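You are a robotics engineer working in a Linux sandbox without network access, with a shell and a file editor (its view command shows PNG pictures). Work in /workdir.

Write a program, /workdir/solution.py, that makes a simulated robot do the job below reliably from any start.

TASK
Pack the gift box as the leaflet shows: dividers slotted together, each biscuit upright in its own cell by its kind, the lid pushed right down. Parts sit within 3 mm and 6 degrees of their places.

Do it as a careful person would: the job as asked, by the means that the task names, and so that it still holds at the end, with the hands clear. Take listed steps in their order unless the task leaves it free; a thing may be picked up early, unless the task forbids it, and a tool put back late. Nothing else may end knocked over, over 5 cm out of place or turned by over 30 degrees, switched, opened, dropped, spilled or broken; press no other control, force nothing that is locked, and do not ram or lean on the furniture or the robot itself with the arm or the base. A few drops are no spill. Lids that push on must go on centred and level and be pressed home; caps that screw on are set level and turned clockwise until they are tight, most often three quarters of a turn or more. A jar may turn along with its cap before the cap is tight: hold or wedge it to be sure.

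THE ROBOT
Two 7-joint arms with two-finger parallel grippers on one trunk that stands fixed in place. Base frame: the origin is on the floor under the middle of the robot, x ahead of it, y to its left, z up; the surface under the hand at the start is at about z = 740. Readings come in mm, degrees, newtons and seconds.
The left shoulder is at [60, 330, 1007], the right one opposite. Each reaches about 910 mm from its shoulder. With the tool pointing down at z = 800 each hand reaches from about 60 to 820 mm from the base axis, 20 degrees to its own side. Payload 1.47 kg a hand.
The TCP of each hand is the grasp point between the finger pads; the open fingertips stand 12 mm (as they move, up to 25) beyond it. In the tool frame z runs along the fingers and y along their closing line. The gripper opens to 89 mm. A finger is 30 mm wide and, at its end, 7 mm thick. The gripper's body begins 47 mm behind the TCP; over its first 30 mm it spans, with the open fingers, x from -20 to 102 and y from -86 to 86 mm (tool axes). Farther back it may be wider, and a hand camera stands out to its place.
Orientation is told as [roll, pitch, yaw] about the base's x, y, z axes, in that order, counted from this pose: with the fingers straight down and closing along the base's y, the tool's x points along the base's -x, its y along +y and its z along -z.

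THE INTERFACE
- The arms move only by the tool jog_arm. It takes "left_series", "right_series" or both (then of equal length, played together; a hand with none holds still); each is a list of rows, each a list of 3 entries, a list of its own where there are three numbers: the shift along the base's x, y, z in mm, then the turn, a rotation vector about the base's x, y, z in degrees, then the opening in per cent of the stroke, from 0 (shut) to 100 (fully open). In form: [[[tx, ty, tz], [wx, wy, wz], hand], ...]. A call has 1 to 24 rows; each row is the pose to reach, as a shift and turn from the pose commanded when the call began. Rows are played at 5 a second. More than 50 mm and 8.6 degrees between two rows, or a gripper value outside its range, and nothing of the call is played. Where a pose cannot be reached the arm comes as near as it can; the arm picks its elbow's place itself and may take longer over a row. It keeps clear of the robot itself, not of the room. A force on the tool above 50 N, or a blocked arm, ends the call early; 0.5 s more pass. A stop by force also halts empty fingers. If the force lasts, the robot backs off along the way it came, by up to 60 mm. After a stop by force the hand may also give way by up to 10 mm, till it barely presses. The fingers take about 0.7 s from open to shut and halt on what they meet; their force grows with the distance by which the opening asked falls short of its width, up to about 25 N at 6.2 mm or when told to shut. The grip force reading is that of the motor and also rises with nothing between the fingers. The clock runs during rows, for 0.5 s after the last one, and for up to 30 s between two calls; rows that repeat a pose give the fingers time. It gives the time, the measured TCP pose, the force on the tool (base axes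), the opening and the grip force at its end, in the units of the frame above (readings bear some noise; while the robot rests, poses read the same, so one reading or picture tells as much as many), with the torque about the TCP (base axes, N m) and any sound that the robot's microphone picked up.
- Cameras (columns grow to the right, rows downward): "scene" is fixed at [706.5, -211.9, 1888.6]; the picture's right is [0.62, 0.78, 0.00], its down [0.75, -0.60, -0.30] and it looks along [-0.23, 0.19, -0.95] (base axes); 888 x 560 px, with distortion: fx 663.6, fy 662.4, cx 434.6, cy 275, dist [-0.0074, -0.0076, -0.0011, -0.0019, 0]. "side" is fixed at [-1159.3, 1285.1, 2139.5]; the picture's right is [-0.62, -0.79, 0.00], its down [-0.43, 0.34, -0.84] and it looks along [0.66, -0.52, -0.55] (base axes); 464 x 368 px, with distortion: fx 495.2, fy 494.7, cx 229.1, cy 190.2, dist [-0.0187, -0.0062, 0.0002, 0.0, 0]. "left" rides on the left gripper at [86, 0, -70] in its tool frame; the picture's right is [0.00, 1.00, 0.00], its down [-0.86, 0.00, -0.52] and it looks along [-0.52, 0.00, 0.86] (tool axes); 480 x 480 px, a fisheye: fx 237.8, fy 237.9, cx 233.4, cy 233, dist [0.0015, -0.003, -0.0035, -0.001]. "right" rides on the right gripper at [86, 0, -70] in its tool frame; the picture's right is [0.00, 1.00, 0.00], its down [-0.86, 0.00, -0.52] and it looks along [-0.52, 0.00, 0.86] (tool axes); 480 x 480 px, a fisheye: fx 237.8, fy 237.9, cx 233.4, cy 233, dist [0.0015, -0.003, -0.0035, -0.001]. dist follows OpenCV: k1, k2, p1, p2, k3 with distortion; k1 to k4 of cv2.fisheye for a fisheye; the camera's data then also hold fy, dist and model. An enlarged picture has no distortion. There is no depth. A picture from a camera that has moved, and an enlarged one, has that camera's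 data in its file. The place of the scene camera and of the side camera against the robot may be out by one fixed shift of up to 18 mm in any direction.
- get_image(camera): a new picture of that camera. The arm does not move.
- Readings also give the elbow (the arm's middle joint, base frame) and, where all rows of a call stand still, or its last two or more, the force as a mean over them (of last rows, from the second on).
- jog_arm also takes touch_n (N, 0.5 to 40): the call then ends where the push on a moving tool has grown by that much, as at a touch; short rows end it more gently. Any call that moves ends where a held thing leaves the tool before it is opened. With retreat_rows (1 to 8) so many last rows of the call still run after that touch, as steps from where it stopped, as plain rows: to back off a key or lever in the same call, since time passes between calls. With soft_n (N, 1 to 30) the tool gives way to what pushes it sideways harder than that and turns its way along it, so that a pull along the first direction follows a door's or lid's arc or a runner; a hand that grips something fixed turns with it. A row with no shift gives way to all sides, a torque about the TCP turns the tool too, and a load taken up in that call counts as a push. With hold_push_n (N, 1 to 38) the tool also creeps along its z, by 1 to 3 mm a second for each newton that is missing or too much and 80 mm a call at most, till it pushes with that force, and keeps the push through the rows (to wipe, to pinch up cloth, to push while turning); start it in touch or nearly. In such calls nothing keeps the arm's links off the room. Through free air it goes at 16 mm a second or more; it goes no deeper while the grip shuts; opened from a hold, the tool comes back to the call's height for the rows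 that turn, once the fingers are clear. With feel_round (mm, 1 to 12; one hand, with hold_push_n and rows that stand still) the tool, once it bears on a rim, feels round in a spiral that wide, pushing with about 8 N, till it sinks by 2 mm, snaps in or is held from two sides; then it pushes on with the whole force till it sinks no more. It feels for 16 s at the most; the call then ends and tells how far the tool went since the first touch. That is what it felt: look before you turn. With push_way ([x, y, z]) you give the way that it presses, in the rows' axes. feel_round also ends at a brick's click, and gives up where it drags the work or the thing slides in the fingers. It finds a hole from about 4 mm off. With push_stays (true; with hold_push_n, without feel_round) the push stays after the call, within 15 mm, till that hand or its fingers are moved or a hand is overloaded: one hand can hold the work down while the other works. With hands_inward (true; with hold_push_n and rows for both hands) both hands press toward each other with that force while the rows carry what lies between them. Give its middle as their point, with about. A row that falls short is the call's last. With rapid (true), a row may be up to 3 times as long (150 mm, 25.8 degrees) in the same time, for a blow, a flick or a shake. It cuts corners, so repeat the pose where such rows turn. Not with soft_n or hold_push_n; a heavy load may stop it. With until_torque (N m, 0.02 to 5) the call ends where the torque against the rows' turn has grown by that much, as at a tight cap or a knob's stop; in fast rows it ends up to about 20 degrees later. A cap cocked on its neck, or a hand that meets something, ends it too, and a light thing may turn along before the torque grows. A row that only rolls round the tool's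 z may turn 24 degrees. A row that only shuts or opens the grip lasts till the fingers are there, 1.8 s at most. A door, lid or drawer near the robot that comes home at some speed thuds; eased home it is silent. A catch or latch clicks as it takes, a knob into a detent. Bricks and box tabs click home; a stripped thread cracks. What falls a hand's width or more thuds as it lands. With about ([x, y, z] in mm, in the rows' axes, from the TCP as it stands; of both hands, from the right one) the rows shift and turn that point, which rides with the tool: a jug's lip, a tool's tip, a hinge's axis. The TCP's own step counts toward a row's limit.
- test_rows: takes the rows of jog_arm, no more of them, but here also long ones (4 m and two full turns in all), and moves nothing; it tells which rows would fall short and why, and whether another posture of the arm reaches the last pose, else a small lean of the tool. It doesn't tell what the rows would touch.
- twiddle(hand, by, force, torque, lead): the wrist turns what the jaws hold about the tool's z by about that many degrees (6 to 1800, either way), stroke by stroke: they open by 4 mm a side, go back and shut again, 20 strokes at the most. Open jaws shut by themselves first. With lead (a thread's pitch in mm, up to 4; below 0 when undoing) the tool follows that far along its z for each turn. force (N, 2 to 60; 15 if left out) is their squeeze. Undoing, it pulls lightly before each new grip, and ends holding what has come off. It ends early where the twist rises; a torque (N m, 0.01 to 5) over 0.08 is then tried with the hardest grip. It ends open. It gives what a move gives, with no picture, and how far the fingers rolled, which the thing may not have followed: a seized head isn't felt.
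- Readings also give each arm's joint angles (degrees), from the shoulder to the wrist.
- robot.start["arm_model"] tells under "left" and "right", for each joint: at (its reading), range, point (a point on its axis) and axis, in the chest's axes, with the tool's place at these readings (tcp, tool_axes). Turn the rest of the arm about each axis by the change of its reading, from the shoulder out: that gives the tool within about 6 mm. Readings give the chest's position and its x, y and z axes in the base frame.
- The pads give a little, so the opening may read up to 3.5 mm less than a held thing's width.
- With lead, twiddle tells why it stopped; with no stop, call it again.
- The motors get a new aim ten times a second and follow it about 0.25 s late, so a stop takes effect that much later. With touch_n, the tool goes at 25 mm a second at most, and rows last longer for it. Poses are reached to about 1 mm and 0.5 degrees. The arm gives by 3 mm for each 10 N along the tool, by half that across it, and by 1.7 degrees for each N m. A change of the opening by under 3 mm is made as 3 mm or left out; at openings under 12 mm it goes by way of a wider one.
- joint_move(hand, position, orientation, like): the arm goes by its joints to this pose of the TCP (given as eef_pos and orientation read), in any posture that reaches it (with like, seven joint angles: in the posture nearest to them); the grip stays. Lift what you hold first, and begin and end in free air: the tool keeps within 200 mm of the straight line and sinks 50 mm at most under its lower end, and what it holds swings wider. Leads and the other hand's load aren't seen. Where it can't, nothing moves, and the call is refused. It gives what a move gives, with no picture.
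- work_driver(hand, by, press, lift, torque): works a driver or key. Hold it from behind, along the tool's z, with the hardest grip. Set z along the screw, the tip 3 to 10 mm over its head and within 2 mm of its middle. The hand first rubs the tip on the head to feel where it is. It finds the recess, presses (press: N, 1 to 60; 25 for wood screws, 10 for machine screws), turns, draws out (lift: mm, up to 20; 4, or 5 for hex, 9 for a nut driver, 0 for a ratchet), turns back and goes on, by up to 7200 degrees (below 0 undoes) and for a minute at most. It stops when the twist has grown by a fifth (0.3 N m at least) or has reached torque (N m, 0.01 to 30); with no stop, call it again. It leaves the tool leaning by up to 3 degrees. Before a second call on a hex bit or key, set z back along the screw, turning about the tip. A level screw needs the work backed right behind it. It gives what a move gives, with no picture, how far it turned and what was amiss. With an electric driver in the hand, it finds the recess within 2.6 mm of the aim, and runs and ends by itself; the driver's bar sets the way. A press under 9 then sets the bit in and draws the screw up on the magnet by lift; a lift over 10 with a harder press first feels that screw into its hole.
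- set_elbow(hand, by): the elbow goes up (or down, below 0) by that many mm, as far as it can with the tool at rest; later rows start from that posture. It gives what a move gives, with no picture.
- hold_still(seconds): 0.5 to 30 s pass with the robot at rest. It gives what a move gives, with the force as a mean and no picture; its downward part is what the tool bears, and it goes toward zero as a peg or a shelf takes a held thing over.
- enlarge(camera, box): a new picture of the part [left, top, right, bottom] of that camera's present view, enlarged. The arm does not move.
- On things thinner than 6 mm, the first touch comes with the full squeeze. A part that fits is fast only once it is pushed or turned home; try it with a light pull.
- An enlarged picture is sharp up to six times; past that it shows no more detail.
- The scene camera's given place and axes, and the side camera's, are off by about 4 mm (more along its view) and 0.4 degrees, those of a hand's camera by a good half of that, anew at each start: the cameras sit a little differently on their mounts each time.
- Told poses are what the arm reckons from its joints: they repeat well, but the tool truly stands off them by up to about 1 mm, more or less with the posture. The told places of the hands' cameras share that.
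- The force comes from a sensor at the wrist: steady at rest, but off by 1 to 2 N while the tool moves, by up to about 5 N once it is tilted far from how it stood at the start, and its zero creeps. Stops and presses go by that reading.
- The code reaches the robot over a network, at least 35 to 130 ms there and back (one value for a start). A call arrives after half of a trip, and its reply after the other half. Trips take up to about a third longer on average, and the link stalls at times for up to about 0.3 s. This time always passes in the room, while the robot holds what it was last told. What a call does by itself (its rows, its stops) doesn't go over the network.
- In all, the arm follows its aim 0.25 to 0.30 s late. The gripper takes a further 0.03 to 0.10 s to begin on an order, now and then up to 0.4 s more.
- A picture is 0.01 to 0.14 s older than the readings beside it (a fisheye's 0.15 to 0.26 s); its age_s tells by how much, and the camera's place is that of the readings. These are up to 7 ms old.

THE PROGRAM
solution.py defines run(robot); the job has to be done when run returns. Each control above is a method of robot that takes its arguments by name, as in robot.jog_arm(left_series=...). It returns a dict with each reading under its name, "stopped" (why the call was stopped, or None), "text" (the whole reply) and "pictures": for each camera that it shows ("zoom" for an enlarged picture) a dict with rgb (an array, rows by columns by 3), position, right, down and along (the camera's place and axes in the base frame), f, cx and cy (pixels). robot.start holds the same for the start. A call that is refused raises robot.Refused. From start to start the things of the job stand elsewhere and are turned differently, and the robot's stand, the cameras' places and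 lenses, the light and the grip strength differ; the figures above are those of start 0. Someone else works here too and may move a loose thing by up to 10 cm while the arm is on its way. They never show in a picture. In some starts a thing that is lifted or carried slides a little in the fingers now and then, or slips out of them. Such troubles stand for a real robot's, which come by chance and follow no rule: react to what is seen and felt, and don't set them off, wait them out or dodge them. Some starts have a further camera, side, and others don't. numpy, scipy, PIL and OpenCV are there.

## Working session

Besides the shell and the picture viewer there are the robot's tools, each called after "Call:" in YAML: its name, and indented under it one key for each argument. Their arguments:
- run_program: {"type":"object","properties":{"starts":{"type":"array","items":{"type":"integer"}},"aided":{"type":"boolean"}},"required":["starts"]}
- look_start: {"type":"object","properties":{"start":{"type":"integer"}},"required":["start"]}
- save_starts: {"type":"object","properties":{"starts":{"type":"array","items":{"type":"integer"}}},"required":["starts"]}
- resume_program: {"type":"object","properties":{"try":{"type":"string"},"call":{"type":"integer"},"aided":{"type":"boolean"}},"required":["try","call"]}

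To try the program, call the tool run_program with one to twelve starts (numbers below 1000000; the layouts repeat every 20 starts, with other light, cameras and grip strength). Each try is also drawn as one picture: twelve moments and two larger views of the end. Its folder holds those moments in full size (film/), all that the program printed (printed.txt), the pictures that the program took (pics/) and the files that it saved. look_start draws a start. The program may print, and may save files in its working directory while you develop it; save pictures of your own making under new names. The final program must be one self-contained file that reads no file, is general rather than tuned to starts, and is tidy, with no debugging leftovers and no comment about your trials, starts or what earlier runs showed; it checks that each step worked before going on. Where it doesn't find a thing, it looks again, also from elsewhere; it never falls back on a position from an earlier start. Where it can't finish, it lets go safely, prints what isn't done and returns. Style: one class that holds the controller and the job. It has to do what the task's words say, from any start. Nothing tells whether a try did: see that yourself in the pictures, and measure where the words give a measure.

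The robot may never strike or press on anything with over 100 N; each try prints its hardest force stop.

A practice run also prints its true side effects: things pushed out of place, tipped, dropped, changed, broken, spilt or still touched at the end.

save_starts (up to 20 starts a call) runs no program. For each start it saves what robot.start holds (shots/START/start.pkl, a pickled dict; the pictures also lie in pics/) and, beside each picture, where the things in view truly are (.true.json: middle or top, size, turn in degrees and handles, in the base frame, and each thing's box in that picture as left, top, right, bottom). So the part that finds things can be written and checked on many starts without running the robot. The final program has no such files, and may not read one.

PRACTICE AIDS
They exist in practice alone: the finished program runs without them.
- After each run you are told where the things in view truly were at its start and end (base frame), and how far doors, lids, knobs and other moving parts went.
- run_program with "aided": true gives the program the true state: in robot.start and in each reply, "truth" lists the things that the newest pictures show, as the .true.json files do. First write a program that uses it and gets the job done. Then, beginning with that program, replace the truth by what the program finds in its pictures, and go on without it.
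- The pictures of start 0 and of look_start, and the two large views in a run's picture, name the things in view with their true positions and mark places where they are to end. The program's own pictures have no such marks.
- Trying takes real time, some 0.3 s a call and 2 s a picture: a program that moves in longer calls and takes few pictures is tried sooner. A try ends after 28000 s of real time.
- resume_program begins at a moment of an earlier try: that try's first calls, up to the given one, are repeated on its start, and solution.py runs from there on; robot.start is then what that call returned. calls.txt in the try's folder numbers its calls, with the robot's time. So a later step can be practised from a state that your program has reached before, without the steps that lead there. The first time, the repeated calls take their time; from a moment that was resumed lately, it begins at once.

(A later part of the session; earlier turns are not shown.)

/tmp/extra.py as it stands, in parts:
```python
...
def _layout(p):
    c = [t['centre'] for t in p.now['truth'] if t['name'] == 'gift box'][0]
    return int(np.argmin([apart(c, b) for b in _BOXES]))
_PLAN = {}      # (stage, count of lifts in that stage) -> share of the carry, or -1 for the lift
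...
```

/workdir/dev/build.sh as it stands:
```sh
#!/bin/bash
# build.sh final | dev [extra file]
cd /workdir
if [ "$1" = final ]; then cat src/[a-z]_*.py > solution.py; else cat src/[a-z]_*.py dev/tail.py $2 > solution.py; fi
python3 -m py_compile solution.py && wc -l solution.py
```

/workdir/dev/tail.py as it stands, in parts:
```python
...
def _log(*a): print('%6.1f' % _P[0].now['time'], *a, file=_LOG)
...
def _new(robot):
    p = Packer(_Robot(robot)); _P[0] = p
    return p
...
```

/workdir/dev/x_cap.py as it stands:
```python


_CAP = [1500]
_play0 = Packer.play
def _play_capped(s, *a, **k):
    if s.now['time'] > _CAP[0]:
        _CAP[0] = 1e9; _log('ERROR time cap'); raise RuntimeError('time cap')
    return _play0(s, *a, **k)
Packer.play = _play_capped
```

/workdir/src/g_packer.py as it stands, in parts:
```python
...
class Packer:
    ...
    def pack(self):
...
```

```bash
cd /workdir; cat src/a_geometry.py src/b_pictures.py; cat dev/tail.py
```

```text
"""Packs the biscuit gift box: dividers, biscuits, lid. Lengths are in mm, angles in degrees."""
from contextlib import suppress
from itertools import chain, product
from types import SimpleNamespace

import cv2
import numpy as np
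from scipy.linalg import block_diag
from scipy.optimize import least_squares
from scipy.spatial.transform import Rotation

# The robot.
SIDE = {'left': 1, 'right': -1}
OTHER = {'left': 'right', 'right': 'left'}
SHOULDER = {hand: np.array([60, 330 * side, 1007]) for hand, side in SIDE.items()}
STROKE = 88.8
TOOL_DOWN = np.diag([-1.0, 1.0, -1.0])
WRIST = 247  # behind the TCP
CAMERA_OFFSET = 86  # along the tool's x
X, Y, UP = np.eye(3)

# The work.
TABLE = 740.0
TRAY = TABLE + 10
BOX = np.array([106.0, 80.5, 42.0])  # half length, half width, height
WALL = 3.0
FLOOR = TABLE + 4
RIM = TABLE + BOX[2]
LID = np.array([110.3, 84.8, 23.0])
WINDOW = np.array([93.15, 67.65])
DIVIDER_HEIGHT = 24.0
DIVIDER_THICKNESS = 2.6
LONG, SHORT = 204.0, 153.0
BISCUIT_HALF_HEIGHT = 16.0
LEAFLET, LEAFLET_LEAN = (425, 300), 28

# The leaflet, in its order and in the box's frame. Dividers: length, x, y, turn.
DIVIDERS = [(LONG, 0, 26, 0), (LONG, 0, -26, 0), (SHORT, 0, 0, 90), (SHORT, 52, 0, 90), (SHORT, -52, 0, 90)]
CELLS = {'chocolate': [(78, 52), (78, -52), (-78, 52), (-78, -52)],
         'vanilla': [(78, 0), (-78, 0), (26, 52), (-26, -52)],
         'pistachio': [(-26, 52), (26, -52), (26, 0), (-26, 0)]}


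# ---------------------------------------------------------------- geometry

def pose(place=(0, 0, 0), axes=np.eye(3)):
    result = np.eye(4)
    result[:3, :3], result[:3, 3] = axes, place
    return result


def twist(x=0, y=0, z=0, about_x=0, about_y=0, about_z=0):
    """A shift and a turn (rotation vector) as a pose."""
    return pose((x, y, z), Rotation.from_rotvec([about_x, about_y, about_z], degrees=True).as_matrix())


def level(x, y, z, yaw=0):
    return twist(x, y, z, 0, 0, yaw)


def downward(x, y, z, yaw):
    """The pose of a tool that points straight down."""
    return level(x, y, z, yaw) @ pose(axes=TOOL_DOWN)


def inverse(frame):
    return pose(-frame[:3, :3].T @ frame[:3, 3], frame[:3, :3].T)


def apply(frame, points):
    return np.asarray(points, float) @ frame[:3, :3].T + frame[:3, 3]


def raised(frame, by):
    return level(0, 0, by) @ frame


def unit(vectors):
    vectors = np.asarray(vectors, float)
    return vectors / (np.linalg.norm(vectors, axis=-1, keepdims=True) + 1e-12)


def wrap(angle, period=360):
    return (angle + period / 2) % period - period / 2


def heading(frame):
    """How far a frame is turned about the vertical, its tilt aside."""
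    _, _, z, w = Rotation.from_matrix(frame[:3, :3]).as_quat()
    return wrap(2 * np.degrees(np.arctan2(z, w)))


def tool_yaw(tool):
    return heading(tool @ pose(axes=TOOL_DOWN))


def standing_on(place, axis):
    """A frame at a place whose z is this axis."""
    across = unit(np.cross(axis, (1, 0.01, 0.1)))
    return pose(place, np.column_stack([np.cross(across, axis), across, axis]))


def turn_between(start, end):
    return Rotation.from_matrix(end[:3, :3] @ start[:3, :3].T).as_rotvec(degrees=True)


def angle_between(a, b):
    return np.degrees(np.arccos(np.clip(unit(a) @ unit(b), -1, 1)))


def near(a, b, distance, angle):
    return np.linalg.norm(a[:3, 3] - b[:3, 3]) < distance and np.linalg.norm(turn_between(a, b)) < angle


def apart(a, b):
    """The distance between two points, seen from above."""
    return np.hypot(a[0] - b[0], a[1] - b[1])


def ramp(values, low, high):
    return np.clip((values - low) / (high - low), 0, 1)


def search(score, middle, scatter, rounds):
    """Seeks the best score by rounds of random tries, each drawn round the best of the round before."""
    random = np.random.default_rng(0)
    steps = random.standard_normal((300, len(scatter))) @ scatter
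    for _ in range(rounds):
        tries = middle + steps
        scores = score(tries)
        best = tries[np.argsort(-scores)[:20]]
        steps = random.standard_normal((150, 20)) @ (best - (middle + best.mean(0)) / 2) / np.sqrt(20)
        middle = best.mean(0)
    return middle, scores.max()


def azimuth(hand, place):
    return np.degrees(np.arctan2(place[1] - SHOULDER[hand][1], place[0] - SHOULDER[hand][0]))


def wrist_angle(hand, tool):
    """The last joint's angle when the tool points downward and the elbow is up."""
    return wrap(SIDE[hand] * (180 + tool_yaw(tool) - azimuth(hand, tool[:3, 3])))


def overreach(hand, tool):
    """By how much a pose lies beyond the arm's easy reach."""
    x, y, z = apply(inverse(tool), SHOULDER[hand])
    return max(np.hypot(np.hypot(x, y) - 76, z + WRIST) - 632, 0)


def cramp(hand, tool):
    """By how much a pose brings the wrist too near the shoulder."""
    return max(185 - apart(apply(tool, (0, 0, -WRIST)), SHOULDER[hand]), 0)


def fingertip(opening):
    """How far the fingertips stand beyond the TCP."""
    return np.interp(opening, [0, 22, 42, 53, 67, 89], [24.4, 25.1, 23.8, 22.4, 19.4, 12.2])


def hand_blocks(opening):
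    """One half of a hand as blocks in the tool's frame, each given by two corners: from the fingertip to the wrist."""
    tip, half = fingertip(opening), opening / 2
    return np.array([[(-15, 0, tip - 16), (15, half + 8.5, tip)], [(-15, 0, tip - 40), (15, half + 13, tip - 16)],
                     [(-20, 0, -47), (20, half + 28, tip - 38)], [(-40, 0, -130), (108, 62, -47)],
                     [(-55, 0, -330), (55, 55, -130)]])


def hand_points(tool, opening):
    """Points all over a hand."""
    shares = np.array(list(product(np.linspace(0, 1, 4), np.linspace(-1, 1, 5), np.linspace(0, 1, 5))))
    return apply(tool, np.vstack([low + (high - low) * shares for low, high in hand_blocks(opening)]))


def clearance(tool, opening, points):
    """The gap between a hand and the nearest of these points; below 0 where one is inside it."""
    local, blocks = apply(inverse(tool), points)[:, None], hand_blocks(opening)
    gaps = np.maximum(blocks[:, 0] - local, local - blocks[:, 1])
    gaps[..., 1] = np.abs(local[..., 1]) - blocks[:, 1, 1]
    return (np.linalg.norm(np.maximum(gaps, 0), axis=-1) + np.minimum(gaps.max(-1), 0)).min(initial=1000)


def sweep(hand, start, goal, wrist_now, step):
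    """Poses on the straight way to a goal; they spin the way that keeps the wrist off its stop."""
    wrist = wrist_angle(hand, goal) - wrist_now
    swing = azimuth(hand, goal[:3, 3]) - azimuth(hand, start[:3, 3]) + SIDE[hand] * wrist
    spin = swing + wrap(tool_yaw(goal) - tool_yaw(start) - swing)
    spun = level(0, 0, 0, spin) @ start
    lean = spun[:3, :3].T @ turn_between(spun, goal)
    shift = goal[:3, 3] - start[:3, 3]
    count = int(max(np.linalg.norm(shift) / step, (abs(spin) + np.linalg.norm(lean)) / 8.3)) + 1
    return [pose(start[:3, 3] + shift * share, (level(0, 0, 0, spin * share) @ start @ twist(0, 0, 0, *lean * share))[:3, :3])
            for share in np.arange(1, count + 1) / count]


# ---------------------------------------------------------------- pictures

def make_view(picture, tool, opening, mount):
    """A hand camera's picture with its geometry; mount corrects the camera's told pose."""
    axes = Rotation.from_matrix(np.column_stack([picture['right'], picture['down'], picture['along']]))
    told = pose(picture['position'], axes.as_matrix())
    view = SimpleNamespace(told=told, camera=told @ mount, tool=tool, opening=opening,
                           rgb=cv2.GaussianBlur(picture['rgb'].astype(np.float32), (0, 0), 0.6),
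                           focal=np.array([picture['f'], picture['fy']]),
                           centre=np.array([picture['cx'], picture['cy']]), lens=picture['dist'])
    view.eye = view.camera[:3, 3]
    free = np.zeros(view.rgb.shape[:2], np.uint8)
    cv2.circle(free, tuple(np.int32(view.centre)), 250, 1, -1)
    free[int(view.centre[1]) + 130:] = 0
    tip, half = fingertip(opening), opening / 2
    for side in (1, -1):
        for part in (((tip, 8), (tip - 38, 13)), ((tip - 36, 22), (-47, max(22, 58 - half)))):
            corners = [(x, side * (half + y), z) for x in (-15, 16) for z, thick in part for y in (0, thick)]
            cv2.fillConvexPoly(free, cv2.convexHull(np.int32(project(view, apply(tool, corners)) + 0.5)), 0)
    view.free = free.astype(np.float32)
    return view


def align(view, box):
    """Corrects a view's camera so that the box, as measured in that view, comes to lie in this frame."""
    view.camera = box @ inverse(view.box) @ view.camera
    view.eye = view.camera[:3, 3]


def lens_factor(view, angle):
    return np.polyval([*view.lens[::-1], 1], angle ** 2)


def project(view, points):
    local = apply(inverse(view.camera), points)
    radius = np.linalg.norm(local[..., :2], axis=-1) + 1e-9
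    angle = np.minimum(np.arctan2(radius, local[..., 2]), 1.35)
    return local[..., :2] * (angle * lens_factor(view, angle) / radius)[..., None] * view.focal + view.centre


def sight(view, pixels):
    """The unit rays through these pixels, in the base frame."""
    flat = (pixels - view.centre) / view.focal
    angle = bent = np.linalg.norm(flat, axis=-1) + 1e-12
    for _ in range(4):
        angle = bent / lens_factor(view, angle)
    local = np.concatenate([flat * (np.sin(angle) / bent)[..., None], np.cos(angle)[..., None]], -1)
    return local @ view.camera[:3, :3].T


def sample(image, pixels):
    pixels = np.asarray(pixels, np.float32)
    values = cv2.remap(image, pixels.reshape(-1, pixels.shape[-2], 2), None, cv2.INTER_LINEAR)
    return values.reshape(pixels.shape[:-1] + image.shape[2:])


def colours(rgb):
    """Brightness, warmth (blue to red) and tint (green to magenta), all as logarithms.

    Shade and the light's colour move the first two, but hardly the tint."""
    red, green, blue = np.moveaxis(np.log(rgb + 6), -1, 0)
    return np.stack([(red + green + blue) / 3, red - blue, red + blue - 2 * green], -1)


def plan(view, height, middle, reach, grain):
    """The picture laid out on a level plane: its points, their colours and which are seen."""
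    steps = np.arange(-reach, reach + grain / 2, grain)
    x, y = np.meshgrid(middle[0] + steps, middle[1] + steps)
    points = np.dstack([x, y, np.full_like(x, height)])
    pixels = project(view, points)
    return points, colours(sample(view.rgb, pixels)), sample(view.free, pixels) > 0.99


# ======================= development only =======================
import pickle as _pk, functools as _ft, sys as _sys, traceback as _tb
np.set_printoptions(suppress=True, precision=2, linewidth=200)
_LOG = open('log.txt', 'w', buffering=1)
_P = [None]
def _log(*a): print('%6.1f' % _P[0].now['time'], *a, file=_LOG)
def _fmt(x):
    if isinstance(x, np.ndarray) and x.shape == (4, 4):
        return 'T(%.1f %.1f %.1f|%.1f t%.1f)' % (*x[:3, 3], heading(x) if x[2, 2] > 0.01 else tool_yaw(x), np.degrees(np.arccos(min(1, abs(x[2, 2])))))
    if isinstance(x, SimpleNamespace):
        if hasattr(x, 'rgb'): return 'v%s' % getattr(x, 'n', '?')
        if hasattr(x, 'frame'): return 'D(%s s%.2f b%.2f)' % (_fmt(x.frame), getattr(x, 'score', 0), getattr(x, 'breadth', 0))
        if hasattr(x, 'score'): return 'B(%s %s t%.0f s%.2f)' % (x.kind, x.place.round(1), angle_between(x.axis, UP), x.score)
        if hasattr(x, 'outline'): return 'S%d' % (2 * x.size[0]) if hasattr(x, 'size') else 'plate'
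        if hasattr(x, 'place'): return 'R(%s)' % x.place.round(1)
    if isinstance(x, (list, tuple)): return '[' + ' '.join(_fmt(y) for y in x[:14]) + ']'
    if isinstance(x, np.ndarray): return str(x.round(1)).replace('\n', '') if x.size < 10 else 'arr'
    if isinstance(x, float): return '%.2f' % x
    return str(x)
def _wrap(f, name, method, enter=True):
    if isinstance(f, staticmethod): return f
    @_ft.wraps(f)
    def g(*a, **k):
        b = a[1:] if method else a
        if enter: _log('>', name, *map(_fmt, b))
        try: r = f(*a, **k)
        except Exception as e:
            if name.startswith(('pack_', 'get_ready')): _log(_tb.format_exc() if not isinstance(e, RuntimeError) else 'ERROR %s' % e)
            raise
        _log('<' if enter else ' ', name, *([] if enter else map(_fmt, b[:3])), '=', _fmt(r))
        return r
    return g
_QUIET = set('tool width holds play way move feel grip rise travel stops park easiest either_way look effort awkwardness missed lies_free middle obstacles seek_lid find clamp close_in lift look_from look_down look_over view_box pack is_loose seated best_grip pinch put_back light_push'.split())
for _n, _f in list(vars(Packer).items()):
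    if callable(_f) and not _n.startswith('_') and _n not in _QUIET: setattr(Packer, _n, _wrap(_f, _n, True))
for _n in ('fit_shape', 'size_up_biscuit', 'seek_frame', 'seek_biscuits', 'seek_dividers', 'size_up_divider', 'seated_biscuit', 'seek_change'):
    globals()[_n] = _wrap(globals()[_n], _n, False, False)
_fm = fit_mount
def fit_mount(*a):
    r = _fm(*a); _log('  mount', r[0][:3, 3], Rotation.from_matrix(r[0][:3, :3]).as_rotvec(degrees=True), _fmt(r[1]), round(r[2], 2)); return r
class _Robot:
    def __init__(s, r): s.r = r; s.start = r.start; s.Refused = r.Refused; s.pic = None; s.calls = 0
    def __getattr__(s, n):
        def g(**k):
            s.calls += 1
            r = getattr(s.r, n)(**k)
            if n == 'get_image': s.pic = r
            if n in ('jog_arm', 'joint_move'):
                h = k.get('hand') or ('left' if 'left_series' in k else 'right')
                snd = [l[:90] for l in r['text'].split('\n') if any(w in l for w in ('thud', 'click', 'crack', 'short'))]
                if r['stopped'] or snd or 'touch_n' in k:
                    _log('  call', s.calls, h, r[h + '_eef_pos'], r[h + '_orientation'], 'F', r[h + '_force'], 'M', r[h + '_moment'], 'w', r[h + '_grip_width'], (r['stopped'] or '')[:120], *snd)
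            return r
        return g
_look = Packer.look
_N = [0]
_LAST = {}
def _inhand(s, hand, r):
    if not s.holds(hand) or not r.get('truth'): return []
    T = s.tool(hand)
    t = min(r['truth'], key=lambda t: np.linalg.norm(t['centre'] - apply(T, (0, 0, 28))))
    return ['HELD', t['name'][:9], apply(inverse(T), t['centre']).round(1), 'yaw', round(wrap(t['yaw'] - tool_yaw(T), 180), 1), 'tilt', t['tilt'], 'F', s.now[hand + '_gripper_force']]
def _look2(s, hand):
    v = _look(s, hand); _N[0] += 1; v.n = _N[0]; r = s.robot.pic
    _pk.dump(dict(pic=r['pictures'][hand], truth=r.get('truth'), now={k: x for k, x in s.now.items() if k.startswith(hand)}, hand=hand, mount=s.mount[hand], box=s.box, leaflet=s.leaflet, slots=list(s.slots)), open('v%d.pkl' % v.n, 'wb'))
    _log('  look v%d' % v.n, 'call', s.robot.calls, hand, _fmt(v.tool), 'w', s.width(hand), 'J3 %.0f' % s.now[hand + '_joint angles'][2], *_inhand(s, hand, r))
    return v
Packer.look = _look2
def _new(robot):
    p = Packer(_Robot(robot)); _P[0] = p
    return p
def run(robot):
    p = _new(robot)
    try: p.pack()
    except Exception: _tb.print_exc(); _log(_tb.format_exc())
```

```bash
cd /workdir; cat src/c_shapes.py src/d_biscuits.py src/e_dividers.py; cat dev/res.py dev/sum.sh
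```

```text
# ---------------------------------------------------------------- box, lid, leaflet

def oblong(size, profile):
    """The magenta box or lid, with its frame under its middle; profile lists its side's corners as (inset, height)."""
    def outline(eye):
        for out, way, half, reach in ((X, Y, size[0], size[1] - 7), (Y, X, size[1], size[0] - 7)):
            for sign in (1, -1):
                inset, height = max(profile, key=lambda p: (half - p[0] - sign * eye @ out) / (eye[2] - p[1]))
                for step in np.linspace(-reach, reach, int(reach / 1.5)):
                    yield sign * out * (half - inset) + way * step + UP * height, way, sign * out

    return SimpleNamespace(size=size, outline=outline, tint=1)


def plate(length):
    """A yellow divider, with its frame in its middle."""
    def outline(eye):
        for way, first, second in ((X, Y, UP), (UP, X, Y), (Y, UP, X)):
            reach = max(half @ way - 4, 0.4)
            for a, b in product((first, -first), (second, -second)):
                if (eye @ a > half @ first) != (eye @ b > half @ second):
                    for step in np.linspace(-reach, reach, max(int(reach / 1.5), 5)):
                        yield (a + b) * half + way * step, way, b if eye @ a > half @ first else a

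    half = np.array([length, DIVIDER_THICKNESS, DIVIDER_HEIGHT]) / 2
    return SimpleNamespace(outline=outline, tint=-1)


BOX_SHAPE = oblong(BOX, [(0, 0), (0, BOX[2] - 1.7), (1, BOX[2])])
LID_SHAPE = oblong(LID, [(0, 0), (0, LID[2])])


def trace(view, form, frame, reach):
    """Seeks the step in tint within reach pixels of each point of a shape's silhouette."""
    points, along, outward = map(np.array, zip(*form.outline(apply(inverse(frame), view.eye))))
    pixels = project(view, apply(frame, points))
    tangent = unit(project(view, apply(frame, points + along)) - pixels)
    normal = tangent[:, ::-1] * [-1, 1]
    normal *= np.sign(np.sum((project(view, apply(frame, points + outward)) - pixels) * normal, 1))[:, None]
    steps = np.arange(-reach - 2, reach + 2.01, 0.25)
    lines = pixels[:, None] + normal[:, None] * steps[:, None]
    rgb = np.mean([sample(view.rgb, lines + tangent[:, None] * side) for side in (-0.6, 0, 0.6)], 0)
    tint = np.clip(form.tint * colours(rgb)[..., 2], -0.12, 0.55)
    ink = form.tint * rgb @ [1, -2, 1]
    steps, drop, slope = steps[8:-8], tint[:, 2:-14] - tint[:, 14:-2], ink[:, 5:-11] - ink[:, 11:-5]
    coarse = np.argmax(drop * (1 - 0.4 * (steps / reach) ** 2), 1)
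    fine = np.argmax(np.where(np.abs(steps - steps[coarse, None]) <= 1.5, slope, 0), 1).clip(2, len(steps) - 3)
    index = np.arange(len(points))
    before, peak, after = (slope[index, fine + k] for k in (-2, 0, 2))
    offset = steps[fine] + 0.5 * np.clip(0.5 * (before - after) / np.minimum(before - 2 * peak + after, -1e-6), -1, 1)
    seen = np.min([sample(view.free, pixels + normal * k) for k in (-2, 0, 2.5)], 0) > 0.5
    found = seen & (drop[index, coarse] > (0.17 if form.tint > 0 else 0.12)) & (peak >= np.maximum(before, after))
    return SimpleNamespace(points=points[found], along=along[found], seen=points[seen], seen_along=along[seen],
                           rays=sight(view, pixels + normal * offset[:, None])[found] @ view.camera[:3, :3])


def misfit(edges, camera, frame):
    """By how many pixels the traced edges miss the shape."""
    local = inverse(camera) @ frame
    planes = unit(np.cross(apply(local, edges.points), edges.along @ local[:3, :3].T))
    return 238 * np.sum(planes * edges.rays, 1)


def tamed(errors):
    """Errors in pixels, shrunk where they are large, so that stray edges count for little."""
    return 0.5 * np.arcsinh(errors / 0.5)


def fit_shape(views, form, frame, spread, reaches=(8, 4, 2)):
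    """Fits a shape to its edges. spread tells how far it may be off in each of its own six freedoms.

    Returns its frame, or None where the pictures don't bear it out."""
    spread = np.array(spread, float)
    free = np.flatnonzero(spread)
    change = np.zeros(6)

    def errors(values):
        change[free] = values
        moved = frame @ twist(*change)
        return np.concatenate([tamed(misfit(t, v.camera, moved)) for t, v in zip(traces, views)] + [values / spread[free]])

    for reach in reaches:
        traces = [trace(view, form, frame @ twist(*change), reach) for view in views]
        result = least_squares(errors, change[free])
        change[free] = result.x
    seen = np.vstack([t.seen_along for t in traces]).sum(0)
    fitting = np.vstack([t.along for t in traces])[np.abs(result.fun[:-len(free)]) < tamed(1.2)].sum(0)
    ends_missing = spread[0] and fitting[1:].sum() < max(2, 0.2 * seen[1:].sum())
    if ends_missing or fitting.sum() < 0.4 * seen.sum() or fitting[0] < 15:
        return None
    return frame @ twist(*change)


def fit_mount(views, box):
    """Finds how the camera sits on the hand from views of the box; returns that, the box and the misfit."""
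    values = np.zeros(9)

    def unpack(x):
        return twist(*x[:6]), box @ level(x[6], x[7], 0, x[8])

    def errors(x):
        mount, frame = unpack(x)
        return np.concatenate([misfit(t, v.told @ mount, frame) for t, v in zip(traces, views)]
                              + [x[:3] / 2, x[3:6] / 0.1])

    for reach in (9, 4, 2):
        mount, frame = unpack(values)
        for view in views:
            view.camera = view.told @ mount
        traces = [trace(view, BOX_SHAPE, frame, reach) for view in views]
        values = least_squares(errors, values, loss='soft_l1', f_scale=0.3).x
    mount, frame = unpack(values)
    share = min(np.sum(np.abs(misfit(t, v.told @ mount, frame)) < 1) / max(len(t.seen), 1) for t, v in zip(traces, views))
    return mount, frame, share


def seek_frame(view, lid, base=TABLE):
    """Finds the box, or the lid, which looks like it but has a ribbon, anywhere in a view and at about this height."""
    form = LID_SHAPE if lid else BOX_SHAPE
    top, band, grain = form.size[2], 16 if lid else 4, 3
    magenta = 0
    for height, weight in ((top - 1, 0.6), (top - 6 if lid else 8, 0.4)):
        points, colour, seen = plan(view, base + height, view.eye, 450, grain)
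        magenta = magenta + weight * np.where(seen, ramp(colour[..., 2], 0.15, 0.5), 0.4)
    x, y = np.meshgrid(*[np.arange(-48, 49) * grain] * 2)
    candidates = []
    for yaw in range(0, 180, 3):
        local = apply(level(0, 0, 0, -yaw), np.dstack([x, y, 0 * x]))
        ring = np.abs(np.max(np.abs(local[..., :2]) - form.size[:2], -1) + band / 2) < band / 2
        score = cv2.matchTemplate(np.float32(magenta), np.float32(ring / ring.sum()), cv2.TM_CCORR)
        for _ in range(2):
            _, best, _, (column, row) = cv2.minMaxLoc(score)
            candidates.append((best, *points[row + 48, column + 48, :2], yaw))
            cv2.circle(score, (column, row), 40, 0, -1)
    tried = []
    for best, x, y, yaw in sorted(candidates, reverse=True):
        if best < 0.55 or len(tried) == 5:
            break
        if any(apart((x, y), other) < 12 and abs(wrap(yaw - other[2], 180)) < 5 for other in tried):
            continue
        tried.append((x, y, yaw))
        frame = fit_shape([view], form, level(x, y, base, yaw), (20, 20, 15, 8 * lid, 8 * lid, 10), (12, 8, 4, 2))
        if frame is not None and ribboned(view, form, frame) == lid and (lid or abs(frame[2, 3] - TABLE) < 13):
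            return frame
    return None


def ribboned(view, form, frame):
    """Whether a ribbon crosses the long sides near their middle."""
    spots = [(x, side * (form.size[1] - 2), form.size[2]) for side in (1, -1) for x in range(-30, 31, 2)]
    pixels = project(view, apply(frame, spots))
    return bool(np.sum((colours(sample(view.rgb, pixels))[:, 2] < 0) & (sample(view.free, pixels) > 0.5)) >= 4)


def within(frame, half, points, margin=0):
    """Which points lie over an oblong."""
    return np.all(np.abs(apply(inverse(frame), points)[..., :2]) < np.add(half[:2], margin), -1)


def seek_leaflet(views, box):
    """Points all over the leaflet, which leans back from a white edge as long as it is wide. None if there's none."""
    paper = False
    for view in views:
        points, colour, seen = plan(view, TABLE + 1, box[:3, 3], 560, 3)
        wood = np.median(colour[seen & within(box, BOX, points, 60) & ~within(box, BOX, points, 20)], 0)
        white = colour[..., 0] - wood[0] - 0.6 * (colour[..., 1] - wood[1])
        paper = paper | (seen & (white > 0.55) & (np.abs(colour[..., 2]) < 0.2) & ~within(box, BOX, points, 3))
    x, y = np.meshgrid(*[np.arange(-75, 76) * 3] * 2)
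    edges = []
    for yaw in range(-40, 41, 2):
        local = apply(level(0, 0, 0, -yaw), np.dstack([x, y, 0 * x]))
        step = np.sign(local[..., 0]) * np.exp(-np.abs(local[..., 0]) / 12) * (np.abs(local[..., 1]) < LEAFLET[0] / 2)
        score = cv2.filter2D(np.float32(paper), -1, step / step.clip(0).sum(), borderType=cv2.BORDER_CONSTANT)
        _, best, _, (column, row) = cv2.minMaxLoc(score * (points[..., 0] > box[0, 3] + 90))
        edges.append((best, *points[row, column, :2], yaw))
    best, x, y, yaw = max(edges)
    across, up = np.meshgrid(np.linspace(-0.5, 0.5, 36) * LEAFLET[0], np.linspace(0, LEAFLET[1], 26))
    sheet = apply(level(x, y, TABLE, yaw) @ twist(about_y=LEAFLET_LEAN), np.dstack([0 * up, across, up]))
    return sheet.reshape(-1, 3) if best > 0.3 else None


def covers(points, eye, place):
    """Whether a sheet, given by points all over it, stands in the line of sight to a place."""
    ray = unit(place - eye)
    return np.linalg.norm(np.cross(points - eye, ray), axis=1).min(initial=1000) < 10


def hide_lid(view, lid):
    """Takes what a lid's frame and ribbon cover out of a view; its window stays."""
    rows, columns = np.indices(view.free.shape)
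    rays = sight(view, np.dstack([columns, rows])) @ lid[:3, :3]
    eye = apply(inverse(lid), view.eye)
    top, bottom = (np.abs(eye + rays * (height - eye[2]) / np.minimum(rays[..., 2:], -1e-3))[..., :2]
                   for height in (LID[2], 0))
    window = np.all(top < WINDOW - 2, -1) & (top[..., 0] > 11) & np.all(bottom < LID[:2] - 6, -1)
    beside = np.any(top > LID[:2] + 2, -1) & np.any(bottom > LID[:2] + 2, -1)
    view.free *= window | beside


def rim_points(frame, half, heights):
    """Points round an oblong at these heights."""
    points = [(a, b) for a in np.linspace(-1, 1, 27) for b in (-1, 1)]
    points += [point[::-1] for point in points]
    return apply(frame, [(a * half[0], b * half[1], z) for a, b in points for z in heights])


# ---------------------------------------------------------------- biscuits

# A biscuit as rings (radius, height over its middle): the iced top and the paper cup.
ICING = np.array([(19.4, -1.2), (19.5, 4.5), (18.2, 8.2), (14.8, 12.2), (8, 15.2), (0, 16)])
CUP = np.array([(17, -16), (20.6, -1.5)])
AROUND = np.column_stack([f(np.linspace(0, 2 * np.pi, 32, endpoint=False)) for f in (np.cos, np.sin)])
SKIN = np.array([(*way * radius, height) for radius, height in (*ICING, *CUP) for way in AROUND[::2]])
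CONTRAST = np.array([2.0, 2.5, 3.5])  # the weights of brightness, warmth and tint
PATCH, PATCH_GRAIN = 60, 0.5


def likeness(colour, kind):
    """How well colours suit a kind's icing, the icing of any kind (None) or the paper 'cup', from 0 to 1."""
    warmth, tint = colour[..., 1], colour[..., 2]
    if kind is None:
        return np.max([likeness(colour, other) for other in CELLS], 0)
    if kind == 'cup':
        return ramp(warmth, 0.5, 0.25) * ramp(np.abs(tint), 0.25, 0.12) * ramp(colour[..., 0], 3.6, 4.2)
    if kind == 'pistachio':
        return ramp(tint, -0.4, -0.65)
    if kind == 'vanilla':
        return ramp(tint, -0.06, -0.16) * ramp(tint, -0.7, -0.55)
    return ramp(tint, 0.04, 0.12) * ramp(tint, 0.55, 0.4) * ramp(warmth, -0.2, 0.1)


def seek_biscuits(view, height=TRAY + 18):
    """Round patches of a biscuit's size and colour: (kind, place); the kind is None where only the cup shows."""
    grain = 2
    points, colour, seen = plan(view, height, view.eye, 420, grain)
    smooth, inside = (cv2.GaussianBlur(colour, (0, 0), size / grain) for size in (2, 6))
    rings = [np.roll(smooth, tuple(np.int32(way * 28 / grain)), (0, 1)) for way in AROUND[::2]]
    contrasts = np.sort([np.linalg.norm((inside - ring) * CONTRAST, axis=-1).clip(0, 1.5) for ring in rings], 0)
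    score = cv2.GaussianBlur(np.float32(contrasts[:8].mean(0)), (0, 0), 2)
    darker = np.median([ring[..., 0] for ring in rings], 0) - inside[..., 0]
    whole = cv2.erode(np.uint8(seen), cv2.getStructuringElement(cv2.MORPH_ELLIPSE, (19, 19)), borderValue=0) > 0
    found = []
    for row, column in np.argwhere((score > 0.45) & (score == cv2.dilate(score, np.ones((17, 17)))) & whole):
        core = smooth[row - 5:row + 6, column - 5:column + 6]
        likes = {kind: likeness(core, kind).mean() for kind in CELLS}
        likes['chocolate'] *= darker[row, column] > -0.35
        kind = max(likes, key=likes.get)
        if likes[kind] + likeness(core, 'cup').mean() * (darker[row, column] < -0.25) > 0.4:
            found.append((kind if likes[kind] > 0.2 else None, points[row, column]))
    return found


def face_on(view, place, kind):
    """The part of a view round a place, as if seen face on."""
    toward = unit(view.eye - place)
    across = unit(np.cross(toward, view.camera[:3, 1]))
    frame = pose(place, np.column_stack([across, np.cross(toward, across), toward]))
    x, y = np.meshgrid(*[np.arange(-PATCH, PATCH, PATCH_GRAIN)] * 2)
    pixels = project(view, apply(frame, np.dstack([x, y, 0 * x])))
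    colour = colours(cv2.GaussianBlur(sample(view.rgb, pixels), (0, 0), 0.8))
    smooth = cv2.GaussianBlur(colour, (0, 0), 1.5)
    return SimpleNamespace(frame=frame, distance=np.linalg.norm(view.eye - place), free=sample(view.free, pixels),
                           colour=np.float32(colour * CONTRAST),
                           likes=[np.float32(likeness(smooth, part)) for part in (kind, 'cup')])


def silhouette(patch, rings, places, axes):
    """The outline of a stack of rings in a patch, for many poses at once: poses by directions by 2."""
    places, axes = apply(inverse(patch.frame), places), axes @ patch.frame[:3, :3]
    ways = np.column_stack([AROUND, np.zeros(len(AROUND))])
    radial = unit(ways - (axes @ ways.T)[..., None] * axes[:, None])
    points = (places[:, None, None] + rings[:, 1:] * axes[:, None, None] + rings[:, :1] * radial[:, :, None])
    flat = points[..., :2] * patch.distance / (patch.distance - points[..., 2:])
    outermost = np.argmax(np.einsum('pkri,ki->pkr', flat, AROUND), -1)
    return np.take_along_axis(flat, outermost[..., None, None], 2)[:, :, 0]


def evidence(patch, places, axes):
    """How well a patch bears out each of many poses of a biscuit; about 1 for a true one."""
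    def read(image, points):
        return sample(image, (points + PATCH) / PATCH_GRAIN)

    outlines = [silhouette(patch, rings, places, axes) for rings in (ICING, CUP)]
    facing = axes @ patch.frame[:3, 2]
    total = 0
    for own, other, like, in_front in zip(outlines, outlines[::-1], patch.likes, (facing > 0, facing <= 0)):
        beyond = np.max(own @ AROUND.T - np.sum(other * AROUND, -1)[:, None], -1)
        shown = np.where(in_front[:, None], 1, ramp(beyond, 0.5, 2.5)) * read(patch.free, own)
        step = np.linalg.norm(read(patch.colour, own - AROUND * 1.1) - read(patch.colour, own + AROUND * 1.1), axis=-1)
        inner, outer = read(like, own - AROUND * 2.5), read(like, own + AROUND * 2.5)
        worth = np.tanh(step) * (0.4 + 0.6 * inner) + 0.25 * (inner - outer) - 0.25
        total = total + np.mean(shown * worth, 1) * np.where(in_front, 1, 0.6)
    return total


def fit_biscuit(views, kind, place, axis, spread, sway, rounds=10):
    """Searches round a pose; spread (3 by 3) scales the random shifts, sway the random turns of the axis."""
    def score(tries):
        return np.mean([evidence(patch, tries[:, :3], unit(tries[:, 3:])) for patch in patches], 0)

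    patches = [face_on(view, place, kind) for view in views]
    best, worth = search(score, np.concatenate([place, axis]), block_diag(spread, np.radians(sway) * np.eye(3)), rounds)
    return SimpleNamespace(kind=kind, place=best[:3], axis=unit(best[3:]), score=worth)


def size_up_biscuit(views, kind, place):
    """The pose of a biscuit near a place: flat on its base or its top, tilted or on its side. None if there's none."""
    flat = fit_biscuit(views, kind, place, UP if kind else -UP, np.diag([4, 4, 7]), 0)
    free = fit_biscuit(views, kind, flat.place, flat.axis, np.eye(3) * 2, 15, 14)
    if free.score < 0.6 or kind is None:
        starts = [-flat.axis] + [np.append(way, 0) for way in AROUND[::4]]
        free = max([free] + [fit_biscuit(views, kind, place, axis, np.diag([5, 5, 7]), 18, 14) for axis in starts],
                   key=lambda biscuit: biscuit.score)
    rests = min(abs(free.place[2] - BISCUIT_HALF_HEIGHT - height) for height in (TABLE, TRAY)) < 2.2
    turn = angle_between(free.axis, flat.axis)
    best = free if (free.score > flat.score + 0.04 if turn > 60 else turn > 10 and not rests) else flat
    return best if best.score > (0.35 if best is flat else 0.43) else None


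def seated_biscuit(views, kind, middle):
    """Where a biscuit of this kind stands upright in the cell with this middle, or None if none does."""
    biscuit = fit_biscuit(views, kind, middle, UP, np.diag([2.5, 2.5, 0]), 0, 6)
    top = biscuit.place + [(*way * radius, 14) for way in AROUND for radius in (5, 10, 14)]
    iced = np.mean([likeness(colours(sample(view.rgb, project(view, top))), kind) for view in views])
    return biscuit.place if biscuit.score > 0.38 and iced > 0.7 and apart(biscuit.place, middle) < 7.5 else None


def seek_change(before, after):
    """The place in the box where two views of it from one pose differ by a biscuit. None if nowhere."""
    x, y = np.meshgrid(*[np.arange(8 - half, half - 8, 2.0) for half in BOX[:2]])
    points = np.dstack([x, y, np.full_like(x, 30)])
    old, new = (cv2.GaussianBlur(colours(sample(view.rgb, project(view, apply(view.box, points)))), (0, 0), 1)
                for view in (before, after))
    change = np.linalg.norm((new - old - np.median(new - old, (0, 1))) * CONTRAST, axis=-1)
    change = cv2.GaussianBlur(ramp(change, 0.3, 0.8), (0, 0), 6, borderType=cv2.BORDER_CONSTANT)
    return apply(after.box, points.reshape(-1, 3)[change.argmax()]) if change.max() > 0.4 else None


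# ---------------------------------------------------------------- loose dividers

def yellowness(colour):
    return ramp(colour[..., 2], -0.04, -0.2) * ramp(colour[..., 1], -0.3, 0)


def seek_dividers(view, length, height=TRAY + DIVIDER_HEIGHT / 2):
    """Yellow strips as long as a divider: the frame at the middle of each, how well it suits and how broad it is."""
    grain = 2
    points, colour, seen = plan(view, height, view.eye, 360, grain)
    yellow, cells = np.float32(yellowness(colour) * seen), length / grain
    candidates = []
    for yaw in np.arange(0, 180, 1.5):
        turn = cv2.getRotationMatrix2D((len(yellow) // 2,) * 2, yaw, 1)
        turned, places = (cv2.warpAffine(np.float32(image), turn, yellow.shape) for image in (yellow, points))
        pieces, spots, broad = (cv2.blur(turned, size) for size in ((11, 1), (5, 3), (int(cells) | 1, 13)))
        line = np.sort([np.roll(pieces, round(share * cells), 1) for share in np.linspace(-0.41, 0.41, 8)], 0)[:2].mean(0)
        beyond = np.maximum(*(np.roll(spots, side * round(0.53 * cells + 3), 1) for side in (1, -1)))
        score = line + 0.2 * broad - 0.5 * beyond
        for peak in zip(*np.nonzero((score > 0.55) & (score == cv2.dilate(score, np.ones((9, 31)))))):
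            candidates.append(SimpleNamespace(place=places[peak], frame=level(*places[peak], yaw),
                                              score=score[peak], breadth=broad[peak]))
    strips = []
    for strip in sorted(candidates, key=lambda strip: -strip.score):
        if not any(lies_along(strip.frame, other.frame, 14) for other in strips):
            strips.append(strip)
    return strips


def lies_along(frame, other, distance):
    """Whether one strip lies on the line of another."""
    return within(other, (80, distance), frame[:3, 3]) and abs(frame[:3, 0] @ other[:3, 0]) > np.cos(np.radians(20))


def fit_divider(views, length, frame):
    """Searches for a divider round a frame; returns the best frame and its score."""
    def moved(tries):
        turns = Rotation.from_matrix(frame[:3, :3]) * Rotation.from_euler('xyz', tries[..., 3:], degrees=True)
        return apply(frame, tries[..., :3]), turns.as_matrix()

    def step(view, image, points, outward):
        inner, outer = (sample(image, project(view, points + outward * k)) for k in (-1, 1))
        return np.mean(np.tanh((outer[..., 1] - inner[..., 1]) / 0.2) * inner[..., 2] * outer[..., 2], 1)

    def score(tries):
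        middle, axes = moved(tries)
        middle, along, normal, up = (part[:, None] for part in (middle, *axes.transpose(2, 0, 1)))
        line = middle + np.linspace(-0.47, 0.47, 14)[:, None] * length * along
        across = middle + np.array([[-8], [0], [8]]) * up
        total = 0
        for view, image in zip(views, images):
            out = unit(np.cross(along, view.eye - middle))
            corner = sum(np.sign(np.sum(out * way, -1, keepdims=True)) * way * size / 2
                         for way, size in ((normal, DIVIDER_THICKNESS), (up, DIVIDER_HEIGHT)))
            face = sample(image, project(view, np.hstack([line + up * 7, line - up * 7])))
            total = total + 0.3 * np.mean(face[..., 0] * face[..., 2], 1)
            for side in (1, -1):
                total += 0.25 * step(view, image, line + side * corner, side * 1.5 * out)
                total += 0.1 * step(view, image, across + side * along * length / 2, side * 2.5 * along)
        return total / len(views)

    images = [np.float32(np.dstack([yellowness(colour), colour[..., 2].clip(-0.5, 0), view.free]))
              for view in views for colour in [colours(view.rgb)]]
    best, worth = search(score, np.zeros(6), np.diag([9, 6, 6, 20, 4, 3]), 14)
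    return pose(*moved(best)), worth


def slot_depth(views, length, frame):
    """How plainly a divider's slots show where they belong in this frame."""
    spots, side = ((-52, 0, 52), 1) if length == LONG else ((-26, 26), -1)
    points = apply(frame, [[[(x + beside, 0, side * z) for z in (5, 7, 9, 11)] for x in spots] for beside in (0, -6, 6)])
    steps = []
    for view in views:
        slot, *beside = colours(sample(view.rgb, project(view, points))) * CONTRAST
        steps.append(np.linalg.norm(slot - beside, axis=-1).min(0).mean(-1))
    return np.max(steps, 0).min()


def shows_whole(views, length, frame):
    """Whether each sixth of a divider's length shows: by its edges or, if it has fallen, by its yellow face."""
    traces = [trace(view, plate(length), frame, 2) for view in views]
    fitting = [t.points[np.abs(misfit(t, v.camera, frame)) < 1.2] for t, v in zip(traces, views)]
    fitting, seen = (np.histogram(np.vstack(points)[:, 0], 6, (-length / 2, length / 2))[0]
                     for points in (fitting, [t.seen for t in traces]))
    face = apply(frame, list(product(np.linspace(-0.47, 0.47, 24) * length, [0], (-7, 0, 7))))
    yellow = np.mean([yellowness(colours(sample(view.rgb, project(view, face)))) for view in views], 0)
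    return np.all((fitting >= 0.17 * seen + 2) | (yellow.reshape(6, -1).mean(1) > 0.75) & (abs(frame[2, 2]) < 0.9))


def settle_divider(views, length, frame):
    return fit_shape(views, plate(length), frame, (5, 5, 5, 20, 3, 3), (5, 3, 2))


def size_up_divider(views, length, rough):
    """A divider's frame from close views, however it lies, with z toward its top edge. None if it isn't there."""
    fits = [fit_divider(views, length, rough @ twist(about_x=roll)) for roll in range(0, 180, 45)]
    for frame, _ in sorted(fits, key=lambda fit: -fit[1]):
        frame = settle_divider(views, length, frame)
        if frame is not None and shows_whole(views, length, frame):
            frame = max(frame, frame @ twist(about_x=180), key=lambda frame: slot_depth(views, length, frame))
            if slot_depth(views, length, frame) > 0.4:
                return frame
    return None


def crowding(views, tool, width, opening):
    """The share of the fingers' room, beside a divider this wide, that looks yellow or magenta in all views."""
    aside = np.outer((1, -1), np.arange(width / 2 + 2.5, opening / 2 + 10, 1.5)).ravel()
    points = apply(tool, list(product(range(-17, 18, 5), aside, fingertip(opening) - np.arange(0, 22, 4))))
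    taken = 1
    for view in views:
        pixels = project(view, points)
        colour = colours(sample(view.rgb, pixels))
        taken = np.minimum(taken, yellowness(colour) + ramp(colour[:, 2], 0.25, 0.5) + 1 - sample(view.free, pixels))
    return taken.mean()
exec(open('/workdir/dev/u4.py').read().split("if __name__")[0])
import os,re
ims=[]
for r in sorted(glob.glob('/workdir/runs/'+sys.argv[1]+'_*')):
    log=open(r+'/log.txt').read().split('\n'); ev=[]
    for l in log:
        w=l.split()
        if len(w)<3: continue
        t=w[0].split('.')[0]
        if w[1]=='DROP': ev.append('DROP%s@%s'%(w[3],t))
        elif w[1]=='ERROR' or 'Traceback' in l: ev.append('ERR@'+t)
        elif w[1]=='call' and ('left the' in l or 'leaves' in l or 'no longer' in l or 'slip' in l): ev.append('SLIP@'+t)
        elif w[1]=='<' and w[2] in ('take_divider','scoop_divider','insert_divider','take_biscuit','measure_biscuit','take_lid','put_lid_on','turn_divider','turn_biscuit','meet') and w[4] in ('None','False'): ev.append(w[2]+'-@'+t)
        elif w[1]=='>' and w[2] in ('scoop_divider','turn_biscuit','shift_biscuit','clear_box'): ev.append(w[2]+'@'+t)
        elif w[1]=='size_up_divider' and w[-1]=='None': ev.append('sz-@'+t)
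    ev.append('drags%d'%sum('> drag_biscuit' in l for l in log))
    n=max(int(f[1:-4]) for f in os.listdir(r) if re.match(r'v\d+\.pkl',f)); v=loadv(f'{r}/v{n}'); box=pickle.load(open(f'{r}/v{n}.pkl','rb'))['box']
    o=''
    if v.truth:
        try:
            e=offsets(v,box); o='off '+' '.join('%.1f'%x for x in sorted([np.hypot(*x) for x in e.values()])[::-1][:3])+' n%d'%len(e)
        except Exception: pass
    print(r.split('start')[1],o,' '.join(ev).replace('_divider','D').replace('_biscuit','B'),open(r+'/printed.txt').read()[:100].strip())
    f=cv2.imread(r+'/film.png'); ims.append(label(cv2.resize(f[600:,:640],(480,300),interpolation=cv2.INTER_AREA),r.split('start')[1]))
show(ims,4)
#!/bin/bash
# sum.sh run from to : compact log
awk -v a=${2:-0} -v b=${3:-99999} '$1+0>=a && $1+0<=b' /workdir/runs/$1/log.txt | grep -v "${4:-look v\|fit_shape\|see_box\|seek_frame\|> lower_div\|> take_div\|> find_div}" | cut -c1-${W:-190}
```

```bash
cd /workdir; cat > dev/p_bis2.py <<'EOF'
def run(robot):
    p = _new(robot); n = _layout(p); _log('LAYOUT', n)
    plans = {0: {1: -1.0, 5: 0.25, 10: 0.6}, 1: {2: -0.7, 6: 0.4, 11: 0.8}, 3: {3: -1.0, 7: 0.15, 12: 0.5}, 4: {1: 0.2, 5: -1.0, 9: 0.7},
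             5: {2: -0.9, 4: 0.5, 13: 0.9}, 7: {1: -0.5, 8: 0.3, 12: 0.65}, 8: {3: 0.1, 6: -1.0, 10: 0.55}, 11: {1: 0.35, 4: -1.0, 13: 0.75},
             13: {2: -1.0, 3: -1.0, 9: 0.45}, 16: {4: 0.2, 7: -0.8, 11: 0.6}, 18: {1: -1.0, 6: 0.5, 12: 0.85}, 12: {3: -1.0, 8: 0.3, 14: 0.7}}
    for c, share in plans.get(n, {}).items(): _PLAN['biscuits', c] = share
    p.pack()
EOF
cat dev/x_drops.py dev/x_cap.py dev/p_bis2.py > /tmp/extra.py; dev/build.sh dev /tmp/extra.py; python3 dev/names.py | grep -v "unused local" | head; df -h /workdir | tail -1; du -sh runs
```

```text
1646 solution.py
unused _sys
unused _LAST
longest line 294
/dev/vda        252G   13G   69G  16% /
11G	runs
```

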